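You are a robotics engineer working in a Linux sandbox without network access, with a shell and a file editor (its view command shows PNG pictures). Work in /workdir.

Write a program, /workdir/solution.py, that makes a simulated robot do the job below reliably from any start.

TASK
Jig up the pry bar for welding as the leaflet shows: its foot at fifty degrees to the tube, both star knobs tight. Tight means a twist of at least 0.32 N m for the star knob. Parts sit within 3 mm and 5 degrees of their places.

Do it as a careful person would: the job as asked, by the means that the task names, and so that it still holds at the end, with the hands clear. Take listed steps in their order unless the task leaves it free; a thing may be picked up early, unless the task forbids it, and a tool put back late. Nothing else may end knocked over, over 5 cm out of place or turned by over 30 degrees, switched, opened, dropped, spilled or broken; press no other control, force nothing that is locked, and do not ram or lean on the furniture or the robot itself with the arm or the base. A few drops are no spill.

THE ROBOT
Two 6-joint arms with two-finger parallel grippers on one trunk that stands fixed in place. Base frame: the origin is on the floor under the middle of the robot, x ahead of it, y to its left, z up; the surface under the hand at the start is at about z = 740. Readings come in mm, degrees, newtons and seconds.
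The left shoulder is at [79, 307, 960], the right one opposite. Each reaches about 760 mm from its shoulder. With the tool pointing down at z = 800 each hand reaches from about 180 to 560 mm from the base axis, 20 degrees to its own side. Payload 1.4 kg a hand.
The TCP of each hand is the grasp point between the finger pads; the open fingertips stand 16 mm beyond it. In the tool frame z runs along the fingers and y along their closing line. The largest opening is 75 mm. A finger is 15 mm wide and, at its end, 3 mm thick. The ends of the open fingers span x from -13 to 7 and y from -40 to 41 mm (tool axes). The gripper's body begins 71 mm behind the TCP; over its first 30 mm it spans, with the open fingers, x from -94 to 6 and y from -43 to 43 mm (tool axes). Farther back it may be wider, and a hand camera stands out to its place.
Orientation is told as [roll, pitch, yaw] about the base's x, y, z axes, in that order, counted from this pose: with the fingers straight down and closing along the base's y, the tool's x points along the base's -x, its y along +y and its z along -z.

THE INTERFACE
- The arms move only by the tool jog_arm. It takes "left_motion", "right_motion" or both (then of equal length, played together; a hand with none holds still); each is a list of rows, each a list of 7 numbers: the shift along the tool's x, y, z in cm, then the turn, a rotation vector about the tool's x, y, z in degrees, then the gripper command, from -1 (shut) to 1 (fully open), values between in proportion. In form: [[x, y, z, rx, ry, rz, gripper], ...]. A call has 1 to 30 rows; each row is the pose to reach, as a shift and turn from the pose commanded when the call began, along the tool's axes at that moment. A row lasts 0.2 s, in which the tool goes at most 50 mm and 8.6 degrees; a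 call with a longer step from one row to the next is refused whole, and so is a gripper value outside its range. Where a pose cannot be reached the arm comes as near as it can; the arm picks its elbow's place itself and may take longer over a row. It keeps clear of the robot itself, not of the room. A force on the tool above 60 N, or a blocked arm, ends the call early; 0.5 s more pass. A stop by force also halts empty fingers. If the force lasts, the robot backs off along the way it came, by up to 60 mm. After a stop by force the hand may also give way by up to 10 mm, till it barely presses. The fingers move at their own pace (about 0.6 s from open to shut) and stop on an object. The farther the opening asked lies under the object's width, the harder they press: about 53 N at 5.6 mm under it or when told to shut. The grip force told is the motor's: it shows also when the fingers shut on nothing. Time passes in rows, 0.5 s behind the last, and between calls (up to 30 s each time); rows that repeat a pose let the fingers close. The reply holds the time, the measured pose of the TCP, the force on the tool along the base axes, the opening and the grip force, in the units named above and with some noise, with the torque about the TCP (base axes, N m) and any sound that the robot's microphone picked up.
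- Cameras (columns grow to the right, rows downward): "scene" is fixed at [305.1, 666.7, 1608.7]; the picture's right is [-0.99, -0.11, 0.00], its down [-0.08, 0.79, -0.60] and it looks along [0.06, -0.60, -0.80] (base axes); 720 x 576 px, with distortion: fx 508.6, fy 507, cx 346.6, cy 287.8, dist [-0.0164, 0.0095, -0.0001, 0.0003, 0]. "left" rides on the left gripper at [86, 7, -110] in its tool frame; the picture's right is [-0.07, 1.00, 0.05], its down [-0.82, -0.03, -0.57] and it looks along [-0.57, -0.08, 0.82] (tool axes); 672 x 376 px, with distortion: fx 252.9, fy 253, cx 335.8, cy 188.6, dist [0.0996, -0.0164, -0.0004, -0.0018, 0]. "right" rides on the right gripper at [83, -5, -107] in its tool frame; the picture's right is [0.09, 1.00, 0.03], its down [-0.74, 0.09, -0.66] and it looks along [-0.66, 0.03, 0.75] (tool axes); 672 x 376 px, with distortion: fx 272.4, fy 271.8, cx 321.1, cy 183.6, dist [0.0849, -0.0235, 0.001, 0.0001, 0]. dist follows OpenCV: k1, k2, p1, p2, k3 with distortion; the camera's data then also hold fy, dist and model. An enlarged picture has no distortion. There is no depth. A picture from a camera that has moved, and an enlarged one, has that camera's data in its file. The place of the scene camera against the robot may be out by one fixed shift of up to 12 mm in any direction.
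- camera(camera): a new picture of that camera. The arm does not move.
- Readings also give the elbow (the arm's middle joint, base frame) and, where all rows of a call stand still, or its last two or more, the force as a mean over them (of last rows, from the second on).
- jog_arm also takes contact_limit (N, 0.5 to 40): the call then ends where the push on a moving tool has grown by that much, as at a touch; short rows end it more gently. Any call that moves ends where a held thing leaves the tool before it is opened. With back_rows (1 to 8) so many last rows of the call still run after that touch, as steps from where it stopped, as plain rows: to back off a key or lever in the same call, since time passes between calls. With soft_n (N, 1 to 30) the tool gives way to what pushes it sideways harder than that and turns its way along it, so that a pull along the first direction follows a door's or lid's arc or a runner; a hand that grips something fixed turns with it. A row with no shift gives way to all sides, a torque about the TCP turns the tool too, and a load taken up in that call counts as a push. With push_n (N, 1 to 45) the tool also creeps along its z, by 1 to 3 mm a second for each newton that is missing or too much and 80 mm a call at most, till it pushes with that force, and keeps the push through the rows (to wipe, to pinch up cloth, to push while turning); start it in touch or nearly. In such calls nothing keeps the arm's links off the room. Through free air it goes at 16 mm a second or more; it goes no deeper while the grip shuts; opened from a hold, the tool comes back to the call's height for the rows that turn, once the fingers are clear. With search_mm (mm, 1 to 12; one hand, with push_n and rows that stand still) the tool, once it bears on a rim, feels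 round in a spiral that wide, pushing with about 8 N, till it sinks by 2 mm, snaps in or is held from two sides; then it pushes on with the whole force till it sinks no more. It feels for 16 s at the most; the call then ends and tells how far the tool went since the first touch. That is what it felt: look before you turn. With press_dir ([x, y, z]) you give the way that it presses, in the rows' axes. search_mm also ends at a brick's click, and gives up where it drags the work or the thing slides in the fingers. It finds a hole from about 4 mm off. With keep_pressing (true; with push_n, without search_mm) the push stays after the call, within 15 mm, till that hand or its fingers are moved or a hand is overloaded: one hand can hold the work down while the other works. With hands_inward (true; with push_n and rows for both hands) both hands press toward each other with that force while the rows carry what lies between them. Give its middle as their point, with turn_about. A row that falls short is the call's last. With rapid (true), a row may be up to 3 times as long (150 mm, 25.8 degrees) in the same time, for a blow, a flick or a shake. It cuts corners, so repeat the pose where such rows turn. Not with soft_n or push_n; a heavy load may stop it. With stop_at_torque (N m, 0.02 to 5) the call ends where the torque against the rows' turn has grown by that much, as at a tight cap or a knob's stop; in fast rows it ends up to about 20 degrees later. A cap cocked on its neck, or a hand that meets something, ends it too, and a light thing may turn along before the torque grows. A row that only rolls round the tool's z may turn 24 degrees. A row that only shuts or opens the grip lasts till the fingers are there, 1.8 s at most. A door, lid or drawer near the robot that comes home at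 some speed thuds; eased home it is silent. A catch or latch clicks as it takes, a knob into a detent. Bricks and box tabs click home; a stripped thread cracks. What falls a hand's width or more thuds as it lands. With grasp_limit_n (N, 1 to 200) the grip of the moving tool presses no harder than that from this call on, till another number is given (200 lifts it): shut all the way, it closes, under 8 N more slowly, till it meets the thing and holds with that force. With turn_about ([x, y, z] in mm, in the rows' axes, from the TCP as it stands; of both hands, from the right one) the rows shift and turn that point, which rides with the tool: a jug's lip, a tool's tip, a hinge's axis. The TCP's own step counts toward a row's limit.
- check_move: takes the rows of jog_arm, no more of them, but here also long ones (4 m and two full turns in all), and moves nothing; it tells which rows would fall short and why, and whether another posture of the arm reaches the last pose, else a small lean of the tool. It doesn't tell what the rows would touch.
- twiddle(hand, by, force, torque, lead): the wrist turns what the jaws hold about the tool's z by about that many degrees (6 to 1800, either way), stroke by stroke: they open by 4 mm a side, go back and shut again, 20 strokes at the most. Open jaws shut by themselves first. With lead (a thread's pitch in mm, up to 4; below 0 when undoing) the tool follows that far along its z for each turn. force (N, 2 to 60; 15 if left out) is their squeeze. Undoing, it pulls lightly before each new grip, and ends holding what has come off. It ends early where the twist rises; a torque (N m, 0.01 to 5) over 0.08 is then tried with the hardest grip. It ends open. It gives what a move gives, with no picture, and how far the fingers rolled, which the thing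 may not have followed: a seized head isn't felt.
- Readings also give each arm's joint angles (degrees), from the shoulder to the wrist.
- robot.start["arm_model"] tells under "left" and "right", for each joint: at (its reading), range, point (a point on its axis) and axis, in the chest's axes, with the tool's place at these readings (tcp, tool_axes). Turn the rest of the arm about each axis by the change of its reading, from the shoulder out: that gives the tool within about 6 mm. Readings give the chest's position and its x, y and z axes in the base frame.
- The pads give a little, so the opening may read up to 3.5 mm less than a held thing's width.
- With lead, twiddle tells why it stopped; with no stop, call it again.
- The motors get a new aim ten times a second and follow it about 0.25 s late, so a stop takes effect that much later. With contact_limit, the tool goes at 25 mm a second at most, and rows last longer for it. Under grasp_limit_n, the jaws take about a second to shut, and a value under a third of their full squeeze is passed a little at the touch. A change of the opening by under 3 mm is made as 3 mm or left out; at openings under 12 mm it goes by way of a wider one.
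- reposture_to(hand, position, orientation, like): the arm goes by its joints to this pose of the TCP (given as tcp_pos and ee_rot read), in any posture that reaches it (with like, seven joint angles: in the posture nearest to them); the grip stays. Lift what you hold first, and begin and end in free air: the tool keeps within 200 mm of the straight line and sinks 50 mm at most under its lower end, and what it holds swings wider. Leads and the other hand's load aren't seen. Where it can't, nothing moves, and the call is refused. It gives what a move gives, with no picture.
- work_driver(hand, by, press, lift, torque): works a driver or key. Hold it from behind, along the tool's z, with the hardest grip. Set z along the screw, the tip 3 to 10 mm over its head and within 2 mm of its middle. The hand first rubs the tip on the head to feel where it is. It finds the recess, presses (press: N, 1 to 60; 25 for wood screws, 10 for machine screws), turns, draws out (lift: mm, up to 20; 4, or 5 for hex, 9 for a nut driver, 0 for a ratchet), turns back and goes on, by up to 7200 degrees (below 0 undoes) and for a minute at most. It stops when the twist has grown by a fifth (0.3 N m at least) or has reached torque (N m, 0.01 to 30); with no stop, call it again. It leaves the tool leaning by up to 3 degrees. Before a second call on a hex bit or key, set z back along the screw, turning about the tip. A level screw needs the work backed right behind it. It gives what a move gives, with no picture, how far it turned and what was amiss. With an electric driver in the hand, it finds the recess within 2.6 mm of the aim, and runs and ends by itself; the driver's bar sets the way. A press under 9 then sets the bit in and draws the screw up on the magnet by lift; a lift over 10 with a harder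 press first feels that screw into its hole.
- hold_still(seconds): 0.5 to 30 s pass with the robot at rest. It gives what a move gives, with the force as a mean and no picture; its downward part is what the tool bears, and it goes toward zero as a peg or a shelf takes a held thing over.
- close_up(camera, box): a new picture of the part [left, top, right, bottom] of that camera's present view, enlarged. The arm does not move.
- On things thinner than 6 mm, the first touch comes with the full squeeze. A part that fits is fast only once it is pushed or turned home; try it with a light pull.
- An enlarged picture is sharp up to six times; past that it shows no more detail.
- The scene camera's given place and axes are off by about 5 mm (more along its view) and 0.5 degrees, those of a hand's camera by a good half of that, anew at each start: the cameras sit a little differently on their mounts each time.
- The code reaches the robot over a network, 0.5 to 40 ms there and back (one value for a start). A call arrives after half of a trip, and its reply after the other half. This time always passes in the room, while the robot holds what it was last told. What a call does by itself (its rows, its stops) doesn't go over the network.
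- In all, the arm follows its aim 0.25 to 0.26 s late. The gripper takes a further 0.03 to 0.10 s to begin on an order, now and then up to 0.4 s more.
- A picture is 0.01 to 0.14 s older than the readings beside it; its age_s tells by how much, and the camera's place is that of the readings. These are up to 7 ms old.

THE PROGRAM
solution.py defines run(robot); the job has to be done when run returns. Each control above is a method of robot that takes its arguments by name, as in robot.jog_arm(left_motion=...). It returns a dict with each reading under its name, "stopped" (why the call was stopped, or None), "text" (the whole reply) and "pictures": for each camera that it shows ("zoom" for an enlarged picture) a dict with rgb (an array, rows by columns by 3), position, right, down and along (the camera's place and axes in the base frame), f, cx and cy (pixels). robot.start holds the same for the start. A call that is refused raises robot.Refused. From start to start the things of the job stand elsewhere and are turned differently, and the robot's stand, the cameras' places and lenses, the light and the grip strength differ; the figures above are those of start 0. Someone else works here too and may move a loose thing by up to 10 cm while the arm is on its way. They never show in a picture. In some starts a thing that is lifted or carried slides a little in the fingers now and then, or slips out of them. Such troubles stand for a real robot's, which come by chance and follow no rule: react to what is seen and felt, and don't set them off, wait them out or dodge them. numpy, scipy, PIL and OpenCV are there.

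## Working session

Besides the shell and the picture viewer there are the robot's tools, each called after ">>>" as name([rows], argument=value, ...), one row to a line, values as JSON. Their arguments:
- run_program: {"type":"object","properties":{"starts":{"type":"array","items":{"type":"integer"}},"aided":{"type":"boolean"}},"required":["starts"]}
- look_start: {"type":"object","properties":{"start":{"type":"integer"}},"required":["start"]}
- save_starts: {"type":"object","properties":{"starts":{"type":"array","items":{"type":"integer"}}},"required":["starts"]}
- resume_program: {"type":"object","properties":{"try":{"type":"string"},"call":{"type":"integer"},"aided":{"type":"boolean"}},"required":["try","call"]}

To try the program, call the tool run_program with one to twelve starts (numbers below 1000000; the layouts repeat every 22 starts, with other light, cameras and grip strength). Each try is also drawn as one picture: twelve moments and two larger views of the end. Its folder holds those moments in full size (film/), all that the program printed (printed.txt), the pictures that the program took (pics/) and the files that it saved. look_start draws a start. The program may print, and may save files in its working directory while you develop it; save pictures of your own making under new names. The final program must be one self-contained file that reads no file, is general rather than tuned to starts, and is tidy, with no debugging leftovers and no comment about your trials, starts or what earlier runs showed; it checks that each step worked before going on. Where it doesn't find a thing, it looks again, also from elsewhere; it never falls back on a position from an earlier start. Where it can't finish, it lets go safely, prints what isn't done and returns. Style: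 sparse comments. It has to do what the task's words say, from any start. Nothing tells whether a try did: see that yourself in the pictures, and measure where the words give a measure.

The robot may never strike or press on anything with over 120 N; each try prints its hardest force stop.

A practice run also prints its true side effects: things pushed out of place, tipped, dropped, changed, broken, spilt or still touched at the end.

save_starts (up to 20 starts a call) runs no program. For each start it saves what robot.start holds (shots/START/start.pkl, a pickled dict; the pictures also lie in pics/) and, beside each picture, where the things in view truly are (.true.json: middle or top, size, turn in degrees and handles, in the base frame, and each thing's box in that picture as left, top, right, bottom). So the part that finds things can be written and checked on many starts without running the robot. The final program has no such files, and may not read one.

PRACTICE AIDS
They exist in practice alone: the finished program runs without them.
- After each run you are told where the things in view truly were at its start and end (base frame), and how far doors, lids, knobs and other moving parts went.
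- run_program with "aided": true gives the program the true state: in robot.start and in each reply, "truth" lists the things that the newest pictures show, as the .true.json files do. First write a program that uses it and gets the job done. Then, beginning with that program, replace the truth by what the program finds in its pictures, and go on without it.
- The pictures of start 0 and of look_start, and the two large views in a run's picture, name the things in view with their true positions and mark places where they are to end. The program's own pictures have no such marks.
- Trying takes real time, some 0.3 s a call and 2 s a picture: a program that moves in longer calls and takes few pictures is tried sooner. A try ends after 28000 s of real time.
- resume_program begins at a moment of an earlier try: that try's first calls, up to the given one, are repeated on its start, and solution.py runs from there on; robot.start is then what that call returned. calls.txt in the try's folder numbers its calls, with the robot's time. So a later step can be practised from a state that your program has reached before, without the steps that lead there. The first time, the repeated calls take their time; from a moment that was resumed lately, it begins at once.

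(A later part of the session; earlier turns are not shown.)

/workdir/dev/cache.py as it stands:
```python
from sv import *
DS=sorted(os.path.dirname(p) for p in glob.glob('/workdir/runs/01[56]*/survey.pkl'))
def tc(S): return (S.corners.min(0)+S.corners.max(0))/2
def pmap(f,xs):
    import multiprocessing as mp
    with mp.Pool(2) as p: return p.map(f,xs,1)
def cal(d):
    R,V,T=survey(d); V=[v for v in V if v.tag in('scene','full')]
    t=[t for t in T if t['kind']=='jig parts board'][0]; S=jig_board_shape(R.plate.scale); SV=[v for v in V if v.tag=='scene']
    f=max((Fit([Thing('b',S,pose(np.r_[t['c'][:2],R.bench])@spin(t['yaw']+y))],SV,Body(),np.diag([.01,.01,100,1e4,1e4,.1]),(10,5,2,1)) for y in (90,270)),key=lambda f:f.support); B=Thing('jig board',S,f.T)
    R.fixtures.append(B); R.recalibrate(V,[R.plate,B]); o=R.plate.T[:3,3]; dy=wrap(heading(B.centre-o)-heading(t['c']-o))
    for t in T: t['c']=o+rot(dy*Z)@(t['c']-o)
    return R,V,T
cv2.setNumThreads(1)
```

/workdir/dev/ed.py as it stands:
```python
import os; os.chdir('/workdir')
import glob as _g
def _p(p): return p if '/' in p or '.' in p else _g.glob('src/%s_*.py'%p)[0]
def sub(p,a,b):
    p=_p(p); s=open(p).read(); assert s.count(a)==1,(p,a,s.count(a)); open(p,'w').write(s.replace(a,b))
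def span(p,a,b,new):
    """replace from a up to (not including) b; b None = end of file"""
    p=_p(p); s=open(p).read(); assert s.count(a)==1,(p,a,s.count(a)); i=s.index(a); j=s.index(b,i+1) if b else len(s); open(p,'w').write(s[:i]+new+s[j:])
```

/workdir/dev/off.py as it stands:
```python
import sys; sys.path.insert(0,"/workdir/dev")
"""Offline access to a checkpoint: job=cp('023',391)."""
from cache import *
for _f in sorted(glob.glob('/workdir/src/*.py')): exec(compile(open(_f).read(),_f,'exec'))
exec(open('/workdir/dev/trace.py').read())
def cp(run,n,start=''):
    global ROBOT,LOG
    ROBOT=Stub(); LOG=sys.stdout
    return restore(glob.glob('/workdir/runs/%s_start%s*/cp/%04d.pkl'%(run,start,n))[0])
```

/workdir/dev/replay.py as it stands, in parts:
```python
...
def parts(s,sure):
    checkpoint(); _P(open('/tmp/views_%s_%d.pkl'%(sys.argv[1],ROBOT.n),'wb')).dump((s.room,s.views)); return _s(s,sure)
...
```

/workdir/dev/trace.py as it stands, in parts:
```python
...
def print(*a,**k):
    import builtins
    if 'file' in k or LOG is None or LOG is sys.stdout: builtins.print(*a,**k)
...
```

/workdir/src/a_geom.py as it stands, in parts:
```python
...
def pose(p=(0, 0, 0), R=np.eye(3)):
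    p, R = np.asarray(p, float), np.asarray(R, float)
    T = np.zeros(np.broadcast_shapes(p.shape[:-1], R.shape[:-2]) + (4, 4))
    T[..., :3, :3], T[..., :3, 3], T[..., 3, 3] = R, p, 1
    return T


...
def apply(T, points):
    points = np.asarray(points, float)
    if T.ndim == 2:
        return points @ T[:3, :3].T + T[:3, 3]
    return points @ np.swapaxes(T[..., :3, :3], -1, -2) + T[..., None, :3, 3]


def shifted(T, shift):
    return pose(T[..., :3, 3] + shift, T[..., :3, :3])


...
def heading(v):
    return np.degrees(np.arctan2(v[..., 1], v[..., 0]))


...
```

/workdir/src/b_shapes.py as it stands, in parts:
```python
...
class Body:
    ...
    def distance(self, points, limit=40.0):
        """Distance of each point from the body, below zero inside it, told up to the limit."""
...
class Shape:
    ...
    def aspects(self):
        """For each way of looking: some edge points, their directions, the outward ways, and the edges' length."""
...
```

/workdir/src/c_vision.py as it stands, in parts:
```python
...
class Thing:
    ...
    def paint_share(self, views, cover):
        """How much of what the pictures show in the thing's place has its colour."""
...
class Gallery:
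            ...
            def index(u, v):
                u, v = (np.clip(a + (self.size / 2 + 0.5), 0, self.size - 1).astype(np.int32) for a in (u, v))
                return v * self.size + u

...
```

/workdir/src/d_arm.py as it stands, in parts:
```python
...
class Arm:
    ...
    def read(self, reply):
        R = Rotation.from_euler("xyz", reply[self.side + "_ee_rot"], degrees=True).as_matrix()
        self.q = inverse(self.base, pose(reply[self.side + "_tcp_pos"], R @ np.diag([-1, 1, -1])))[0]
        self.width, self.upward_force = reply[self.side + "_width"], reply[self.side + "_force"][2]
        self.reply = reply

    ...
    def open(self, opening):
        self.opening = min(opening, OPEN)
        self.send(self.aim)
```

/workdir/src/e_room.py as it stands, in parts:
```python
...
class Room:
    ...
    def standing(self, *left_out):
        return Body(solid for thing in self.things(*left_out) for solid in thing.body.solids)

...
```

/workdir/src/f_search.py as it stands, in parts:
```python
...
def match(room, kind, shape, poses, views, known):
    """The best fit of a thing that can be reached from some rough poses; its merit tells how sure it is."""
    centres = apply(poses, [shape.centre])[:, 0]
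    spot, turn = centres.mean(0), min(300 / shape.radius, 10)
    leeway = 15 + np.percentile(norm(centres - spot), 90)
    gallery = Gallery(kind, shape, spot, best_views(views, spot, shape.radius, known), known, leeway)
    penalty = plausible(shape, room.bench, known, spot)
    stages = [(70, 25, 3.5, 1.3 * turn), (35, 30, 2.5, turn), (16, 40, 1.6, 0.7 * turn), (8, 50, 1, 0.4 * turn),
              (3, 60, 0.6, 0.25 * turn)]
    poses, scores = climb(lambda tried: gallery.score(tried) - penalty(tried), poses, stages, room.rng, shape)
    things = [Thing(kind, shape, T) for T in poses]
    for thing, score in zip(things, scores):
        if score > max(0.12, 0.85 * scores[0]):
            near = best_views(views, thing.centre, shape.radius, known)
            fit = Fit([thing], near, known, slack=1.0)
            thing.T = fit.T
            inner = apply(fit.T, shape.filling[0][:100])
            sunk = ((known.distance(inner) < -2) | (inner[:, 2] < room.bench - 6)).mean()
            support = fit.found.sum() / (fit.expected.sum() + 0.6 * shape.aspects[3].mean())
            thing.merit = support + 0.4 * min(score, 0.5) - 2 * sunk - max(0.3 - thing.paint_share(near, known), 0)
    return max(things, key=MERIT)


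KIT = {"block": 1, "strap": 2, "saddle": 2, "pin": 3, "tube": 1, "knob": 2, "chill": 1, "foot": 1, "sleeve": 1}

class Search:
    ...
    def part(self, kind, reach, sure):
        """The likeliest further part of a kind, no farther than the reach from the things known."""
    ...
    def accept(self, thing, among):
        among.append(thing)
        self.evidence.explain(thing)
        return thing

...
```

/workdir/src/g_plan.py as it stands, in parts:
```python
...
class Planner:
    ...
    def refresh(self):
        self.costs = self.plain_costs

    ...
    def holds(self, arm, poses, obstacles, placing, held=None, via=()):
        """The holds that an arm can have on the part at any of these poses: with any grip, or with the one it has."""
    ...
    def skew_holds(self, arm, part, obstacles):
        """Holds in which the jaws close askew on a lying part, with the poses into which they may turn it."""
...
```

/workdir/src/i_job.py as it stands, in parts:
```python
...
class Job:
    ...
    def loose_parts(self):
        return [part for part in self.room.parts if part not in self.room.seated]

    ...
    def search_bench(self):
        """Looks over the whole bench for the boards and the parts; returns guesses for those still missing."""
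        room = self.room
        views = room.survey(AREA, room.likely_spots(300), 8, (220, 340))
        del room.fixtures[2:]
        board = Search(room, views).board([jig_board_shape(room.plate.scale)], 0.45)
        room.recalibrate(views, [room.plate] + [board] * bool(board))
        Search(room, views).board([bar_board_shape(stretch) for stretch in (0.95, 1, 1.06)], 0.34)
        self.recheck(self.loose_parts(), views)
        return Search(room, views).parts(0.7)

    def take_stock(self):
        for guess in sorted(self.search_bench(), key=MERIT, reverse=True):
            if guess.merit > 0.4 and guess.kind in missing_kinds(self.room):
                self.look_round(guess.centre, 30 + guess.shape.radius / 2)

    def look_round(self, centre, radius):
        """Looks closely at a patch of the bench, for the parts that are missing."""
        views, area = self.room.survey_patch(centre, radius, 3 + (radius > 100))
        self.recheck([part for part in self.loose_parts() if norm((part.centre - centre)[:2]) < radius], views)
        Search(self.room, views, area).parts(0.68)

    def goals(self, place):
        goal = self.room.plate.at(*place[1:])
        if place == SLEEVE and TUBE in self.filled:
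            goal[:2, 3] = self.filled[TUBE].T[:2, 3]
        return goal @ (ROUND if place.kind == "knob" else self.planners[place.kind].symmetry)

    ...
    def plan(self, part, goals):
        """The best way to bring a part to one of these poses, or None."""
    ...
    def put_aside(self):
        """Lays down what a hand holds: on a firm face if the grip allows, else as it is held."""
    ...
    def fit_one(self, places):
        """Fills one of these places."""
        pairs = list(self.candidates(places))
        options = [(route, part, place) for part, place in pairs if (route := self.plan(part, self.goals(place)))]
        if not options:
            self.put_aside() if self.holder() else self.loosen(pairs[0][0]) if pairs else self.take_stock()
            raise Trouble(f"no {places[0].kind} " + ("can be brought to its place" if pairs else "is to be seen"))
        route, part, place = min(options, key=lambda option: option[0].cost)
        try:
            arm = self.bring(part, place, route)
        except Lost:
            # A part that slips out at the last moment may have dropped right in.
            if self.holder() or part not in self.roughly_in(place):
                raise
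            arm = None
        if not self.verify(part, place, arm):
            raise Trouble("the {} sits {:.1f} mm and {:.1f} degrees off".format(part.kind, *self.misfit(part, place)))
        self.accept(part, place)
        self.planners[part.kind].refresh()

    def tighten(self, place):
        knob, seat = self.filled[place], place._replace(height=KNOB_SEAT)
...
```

```bash
cd /workdir && sed -n 1,52p src/i_job.py; grep -n "match(" src/*.py | cut -c1-140
```

```text
# ----------------------------------------------------------------- the job

Place = collections.namedtuple("Place", "kind spot height yaw", defaults=(0, 0))
KNOB_SEAT, KNOB_START = 45, 52
SUPPORTS = [Place("chill", CHILL_HOLE)] + [Place("saddle", hole) for hole in SADDLE_HOLES]
PINS, BLOCK = [Place("pin", hole) for hole in PIN_HOLES], Place("block", BLOCK_HOLES[0])
TUBE, SLEEVE, FOOT = Place("tube", CHILL_HOLE, 15), Place("sleeve", CHILL_HOLE, 15), Place("foot", (86.6, -74.4), 0, 50)
STRAPS, KNOBS = [Place("strap", stud) for stud in STUDS], [Place("knob", stud, KNOB_START) for stud in STUDS]
STEPS = [SUPPORTS, PINS, [BLOCK], [TUBE], [SLEEVE], [FOOT], STRAPS, KNOBS]
HELD_DOWN_BY = {**dict.fromkeys(SUPPORTS, [TUBE]), TUBE: STRAPS, **{strap: [knob] for strap, knob in zip(STRAPS, KNOBS)}}
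PRESSED_BY = dict(zip(PINS, (TUBE, FOOT, FOOT)))
TOLERANCE = np.array([3.0, 5.0])
# The sleeve goes along with the tube, so that mainly its height tells whether it sits.
SLEEVE_WEIGHTS = np.array([0.4, 0.4, 1])
SETBACKS = (Trouble, ValueError, IndexError, cv2.error)


class Job:
    def __init__(self, robot):
        self.room = Room(robot)
        self.filled, self.tight, self.awkward = {}, set(), collections.Counter()
        self.hands, self.planners = None, {}

    def get_ready(self):
        room = self.room
        if not room.plate:
            room.find_plate()
        room.rescale(np.mean(room.learn_arms()))
        self.set_up()
        self.take_stock()

    def set_up(self):
        self.hands = Hands(self.room)
        self.planners = {kind: Planner(self.room, kind) for kind in KIT}

    def holder(self):
        return next((arm for arm in self.room.arms if arm.load), None)

    def loose_parts(self):
        return [part for part in self.room.parts if part not in self.room.seated]

    def recheck(self, parts, views):
        """Keeps those of the parts that the pictures still show."""
        room = self.room
        for part in parts:
            again = match(room, part.kind, part.shape, part.T[None], views, room.standing(part))
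            part.T = again.T
            if again.merit < 0.62:
                room.parts.remove(part)

src/f_search.py:51:def match(room, kind, shape, poses, views, known):
src/f_search.py:120:            thing = match(room, kind, shape, poses, self.views, known)
src/f_search.py:122:                again = match(room, kind, shape, resting_poses(room, shape, thing.centre, 7, 6000), self.views, known)
src/i_job.py:48:            again = match(room, part.kind, part.shape, part.T[None], views, room.standing(part))
```

```bash
cd /workdir && python - <<'E'
exec(open('/workdir/dev/ed.py').read())
sub('f','''max(0.3 - thing.paint_share(near, known), 0)
''','''max(0.3 - thing.paint_share(near, known), 0)
            if fit.found[[bool(view.arm) for view in near]].sum() < 0.2 * shape.aspects[3].mean():
                # Seen from one side only, a painted outline looks like the part itself.
                thing.merit *= 0.72
''')
sub('i','''        self.hands, self.planners = None, {}
''','''        self.hands, self.planners, self.sure = None, {}, SURE
''')
sub('i','TOLERANCE = np.array([3.0, 5.0])\n','TOLERANCE, SURE = np.array([3.0, 5.0]), 0.7\n')
sub('i','again.merit < 0.62','again.merit < self.sure - 0.08')
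sub('i','.parts(0.7)','.parts(self.sure)')
sub('i','.parts(0.68)','.parts(self.sure - 0.02)')
sub('i','guess.merit > 0.4 and','guess.merit > 0.35 and')
sub('i','''        if not options:
            self.put_aside() if''','''        if not options:
            self.sure = max(self.sure - 0.03 * (not pairs), 0.58)
            self.put_aside() if''')
sub('i','''        self.planners[part.kind].refresh()
''','''        self.planners[part.kind].refresh()
        self.sure = SURE
''')
E
cd dev; ls ../runs/039_start93/cp | tail -14 | tr '\n' ' '; cat > /tmp/q7.py <<'E'
exec(open('/workdir/dev/off.py').read())
np.set_printoptions(precision=1,suppress=True,linewidth=170)
N=int(sorted(glob.glob('/workdir/runs/039_start93/cp/*.pkl'))[-1][-8:-4])
job=cp('039',N,'93'); R=job.room
print(R.plate.T[:3,3],heading(R.plate.T[:3,0]),R.plate.scale,len(job.filled),[ (p.kind,p.centre) for p in job.loose_parts()],[k for k in KNOBS if k in job.filled])
knob=job.loose_parts()[0]; pl=job.planners['knob']
other=[p for p in R.parts if p.kind=='knob' and p is not knob][0]; other.T=job.goals(KNOBS[0])[0]
ob=R.standing(knob)+R.trunk
for name,Rk in (('flat',np.eye(3)),('edge-x',rot(90*Y)),('edge-y',rot(90*X))):
  print(name)
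  for y in (-86,-15,5,25,45,70):
    row=''
    for x in (-165,-95,-80,-65,0,20,50):
        T=pose(R=R.plate.T[:3,:3]@Rk); c=R.plate.at((x,y))[:3,3]
        T[:3,3]=c-T[:3,:3]@knob.shape.centre; T[2,3]+=c[2]-apply(T,knob.shape.corners)[:,2].min(); knob.T=T
        if ob.distance(apply(shifted(T,2*Z),knob.shape.skin)).min()<0: row+='   #   '; continue
        c=min([h.cost for a in R.arms for h in pl.holds(a,knob.T@pl.symmetry,ob,False)],default=99)
        s=min([h.cost for a in R.arms for h in pl.skew_holds(a,knob,ob)],default=99) if c>20 else 0
        row+=' %2d/%2d '%(c,s)
    print('%4d'%y,row)
E
time python /tmp/q7.py
```

```text
0093.pkl 0108.pkl 0131.pkl 0145.pkl 0217.pkl 0230.pkl 0248.pkl 0269.pkl 0289.pkl 0319.pkl [501.6  26.4 766.5] 178.58211952067867 0.9290549189650623 3 [('block', array([ 446.3, -328.8,  770.7])), ('strap', array([ 562.3, -300.3,  779.8])), ('strap', array([ 551.7, -360.4,  779.6])), ('pin', array([ 309.6, -227.5,  768.4])), ('pin', array([ 371.3, -127.8,  769.5])), ('pin', array([ 565.5, -158.1,  769.2])), ('tube', array([587.9, 452.4, 774.9])), ('knob', array([609.1, 330.2, 767.9])), ('knob', array([682.6, 273.8, 767.7])), ('foot', array([482.8, 356.9, 773.3])), ('sleeve', array([575.3, 309. , 767.3]))] []
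flat
 -86    #      #      #      #      #      #     0/ 0 
 -15    #      #      #      #      #      #      #   
   5  99/10    #      #      #      #     1/ 0   0/ 0 
  25  99/11   4/ 0   2/ 0   2/ 0   1/ 0   1/ 0   0/ 0 
  45   4/ 0   2/ 0   2/ 0   2/ 0   1/ 0   1/ 0   0/ 0 
  70   4/ 0   2/ 0   2/ 0   2/ 0   1/ 0   1/ 0   0/ 0 
edge-x
 -86   2/ 0   1/ 0   1/ 0   1/ 0   0/ 0   0/ 0   0/ 0 
 -15   2/ 0    #     1/ 0   1/ 0   0/ 0   0/ 0   0/ 0 
   5   2/ 0    #     1/ 0   1/ 0   0/ 0   0/ 0   0/ 0 
  25   3/ 0   2/ 0   2/ 0   1/ 0   1/ 0   0/ 0   0/ 0 
  45   3/ 0   2/ 0   2/ 0   1/ 0   1/ 0   0/ 0   0/ 0 
  70   3/ 0   2/ 0   2/ 0   1/ 0   1/ 0   0/ 0   0/ 0 
edge-y
 -86    #      #      #      #      #      #     1/ 0 
 -15    #      #      #      #      #      #     1/ 0 
   5    #      #      #      #      #     3/ 0   1/ 0 
  25  99/14  99/12   6/ 0   3/ 0   1/ 0   1/ 0   1/ 0 
  45  99/11   4/ 0   4/ 0   4/ 0   1/ 0   1/ 0   1/ 0 
  70  99/ 9   3/ 0   3/ 0   3/ 0   1/ 0   1/ 0   1/ 0 
real	0m12.188s
user	0m11.921s
sys	0m0.143s
```

```bash
cd /workdir/dev; python - <<'E'
s=open('/tmp/q7.py').read()
a=s.index("print(R.plate.T"); b=s.index("ob=R.standing")
s=s[:a]+'''for place in [p for step in STEPS for p in step][:-1]:
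    if place not in job.filled:
        p=[p for p in job.loose_parts() if p.kind==place.kind][0]; p.T=job.goals(place)[0]; job.accept(p,place)
knob=job.loose_parts()[0]; pl=job.planners['knob']
'''+s[b:]
s=s.replace("c=min([h.cost","c=min([h.cost").replace("(-86,-15,5,25,45,70)","(-86,-8,5,25,45,70)")
open('/tmp/q7.py','w').write(s)
E
time python /tmp/q7.py
```

```text
flat
 -86  99/ 9   6/ 0   2/ 0   2/ 0   1/ 0   1/ 0   2/ 0 
  -8  99/99  99/99  99/99  99/99  99/ 6   1/ 0  99/ 9 
   5  99/99   3/ 0   1/ 0  99/99   1/ 0   0/ 0   1/ 0 
  25  99/99    #     1/ 0    #     1/ 0   1/ 0   1/ 0 
  45  99/10   2/ 0   2/ 0   1/ 0   1/ 0   1/ 0   0/ 0 
  70   2/ 0   1/ 0   1/ 0   1/ 0   1/ 0   0/ 0   0/ 0 
edge-x
 -86  99/ 9  99/ 6   5/ 0   3/ 0   2/ 0   2/ 0   2/ 0 
  -8  99/99  99/99   8/ 0  99/99  99/ 7   2/ 0   2/ 0 
   5  99/99   2/ 0   1/ 0   2/ 0   1/ 0   1/ 0   1/ 0 
  25  99/12   2/ 0   1/ 0   2/ 0   1/ 0   0/ 0   0/ 0 
  45   4/ 0   2/ 0   2/ 0   2/ 0   1/ 0   0/ 0   0/ 0 
  70   4/ 0   2/ 0   1/ 0   2/ 0   1/ 0   0/ 0   0/ 0 
edge-y
 -86   1/ 0   1/ 0   1/ 0   1/ 0   1/ 0   1/ 0  99/ 6 
  -8  99/99   3/ 0   3/ 0   4/ 0   2/ 0   1/ 0   3/ 0 
   5  99/99   4/ 0   3/ 0   3/ 0   2/ 0   1/ 0   2/ 0 
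  25  99/12    #     3/ 0    #     2/ 0   1/ 0   2/ 0 
  45   2/ 0   4/ 0   2/ 0   4/ 0   2/ 0   1/ 0   1/ 0 
  70   2/ 0   2/ 0   2/ 0   1/ 0   1/ 0   1/ 0   1/ 0 
real	0m17.753s
user	0m17.508s
sys	0m0.192s
```

```bash
cd /workdir/dev; sed -n '/    def routes/,$p' ../src/g_plan.py | tail -18; grep -n '"knob"' -A3 ../src/b_shapes.py; python - <<'E'
s=open('/tmp/q7.py').read()
s=s[:s.index("for name,Rk")]+'''import time
for name,Rk in (('flat',np.eye(3)),('upside',rot(180*X)),('upside',rot(17*Z)@rot(180*X)),('edge-x',rot(90*Y)),('edge-x2',rot(-90*Y)),('edge-y',rot(90*X))):
    for x,y in ((-85,20),(50,60)):
        T=pose(R=R.plate.T[:3,:3]@Rk); c=R.plate.at((x,y))[:3,3]
        T[:3,3]=c-T[:3,:3]@knob.shape.centre; T[2,3]+=c[2]-apply(T,knob.shape.corners)[:,2].min(); knob.T=T
        t=time.time(); r=job.plan(knob,job.goals(KNOBS[1]))
        print(name,x,y,r and ('%.1f'%r.cost,[(a.side,h.grip[:3,2].round(1).tolist(),h.grip[:3,1].round(1).tolist()) for a,h in r.legs]),'%.1fs'%(time.time()-t))
'''
open('/tmp/q8.py','w').write(s)
E
time python /tmp/q8.py
```

```text
            bound = min([chain.cost for chain in chains], default=np.inf) + 5
            yield from sorted((route for route in found if route.cost < bound), key=COST)[:6]
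            found = [route for route in found if route.cost >= bound]
            found += [route for chain in chains for route in self.extended(chain, finals[chain.legs[-1][0].partner])]
            yield from sorted((route for route in found if route.cost < bound + 6), key=COST)[:6]
            found = [route for route in found if route.cost >= bound + 6]
            longer = {id(route.legs[-1][1].pose): route for route in sorted(
                (route for chain in chains for route in self.extended(chain, free)), key=COST, reverse=True)}
            chains = sorted(longer.values(), key=COST)[:30]
        yield from sorted((route for route in found if route.cost < np.inf), key=COST)[:20]

    def route(self, starts, ends):
        """The cheapest route whose handovers can be reached, with the pose to which the part goes first."""
        for route in self.routes(starts, ends):
            meetings = [self.meeting(arm, a.grip, b.grip) for (arm, a), (_, b) in zip(route.legs, route.legs[1:])]
            if all(meeting is not None for meeting in meetings):
                return route._replace(pose=meetings[0]) if meetings else route
        return None
286:        "knob": Shape(star, [prism(circle(9.65, 24), 0, 8)], bore(4.35, 0, 20.75), scale, smooth=0.3),
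287-    }
288-
289-
flat -85 20 ('7.0', [('left', [0.5, 0.0, -0.9], [0.0, 1.0, 0.0])]) 0.9s
flat 50 60 ('2.6', [('right', [0.5, 0.0, -0.9], [0.0, 1.0, 0.0])]) 0.4s
upside -85 20 None 0.7s
upside 50 60 ('6.6', [('right', [0.0, 0.0, 1.0], [1.0, 0.0, 0.0]), ('left', [-0.3, 0.0, -1.0], [0.0, 1.0, 0.0])]) 0.5s
upside -85 20 None 0.7s
upside 50 60 ('6.6', [('right', [0.0, 0.0, 1.0], [1.0, 0.0, 0.0]), ('left', [-0.3, 0.0, -1.0], [0.0, 1.0, 0.0])]) 0.5s
edge-x -85 20 ('5.3', [('left', [-0.9, 0.0, -0.5], [0.0, 1.0, 0.0])]) 0.4s
edge-x 50 60 ('3.7', [('left', [-0.9, 0.0, -0.5], [0.0, 1.0, 0.0])]) 0.4s
edge-x2 -85 20 ('9.5', [('right', [-1.0, 0.3, -0.0], [0.0, 0.0, 1.0]), ('left', [0.3, -0.0, -1.0], [-0.0, -1.0, 0.0])]) 0.4s
edge-x2 50 60 ('7.9', [('right', [1.0, 0.3, -0.0], [0.0, -0.0, -1.0]), ('left', [-0.5, 0.0, -0.9], [0.0, 1.0, 0.0])]) 0.5s
edge-y -85 20 ('9.4', [('left', [-1.0, 0.0, -0.0], [0.0, 0.0, 1.0]), ('right', [0.4, 0.2, -0.9], [-0.5, 0.9, 0.0])]) 0.4s
edge-y 50 60 ('4.7', [('left', [-0.0, 0.9, -0.5], [1.0, 0.0, 0.0])]) 0.4s
real	0m8.146s
user	0m8.005s
sys	0m0.122s
```

```bash
cd /workdir; ls; ls src dev; free -m; nproc; wc -l src/*.py
```

```text
__pycache__
backup
dev
pics
runs
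shots
solution.py
src
start0
worlds
dev:
__pycache__
basic.py
build.sh
cache.py
cal0.py
cal1.py
cal2.py
crop.py
dims.py
ed.py
estat.py
feat.py
grip0.py
jl.py
jl2.py
jl3.py
jl4.py
jl5.py
kb.py
lag.py
lg.sh
lib.py
marks0.py
meas0.py
mock.py
mont.py
off.py
one.py
prof.py
rec.py
replay.py
rp.py
score.py
seg.sh
survey_solution.py
sv.py
t1.py
t10.py
t11.py
t12.py
t13.py
t14.py
t15.py
t16.py
t17.py
t18.py
t2.py
t20.py
t3.py
t4.py
t5.py
t6.py
t7.py
t8.py
t9.py
top.py
tr.py
tr2.py
trace.py
truth.py
tune.py
v0.py
why.py
whyc.py
wig.py
world.py

src:
a_geom.py
b_shapes.py
c_vision.py
d_arm.py
e_room.py
f_search.py
g_plan.py
h_hands.py
i_job.py
               total        used        free      shared  buff/cache   available
Mem:            3983         385        3330          13         529        3598
Swap:              0           0           0
2
   161 src/a_geom.py
   334 src/b_shapes.py
   540 src/c_vision.py
   255 src/d_arm.py
   358 src/e_room.py
   168 src/f_search.py
   252 src/g_plan.py
   384 src/h_hands.py
   338 src/i_job.py
  2790 total
```

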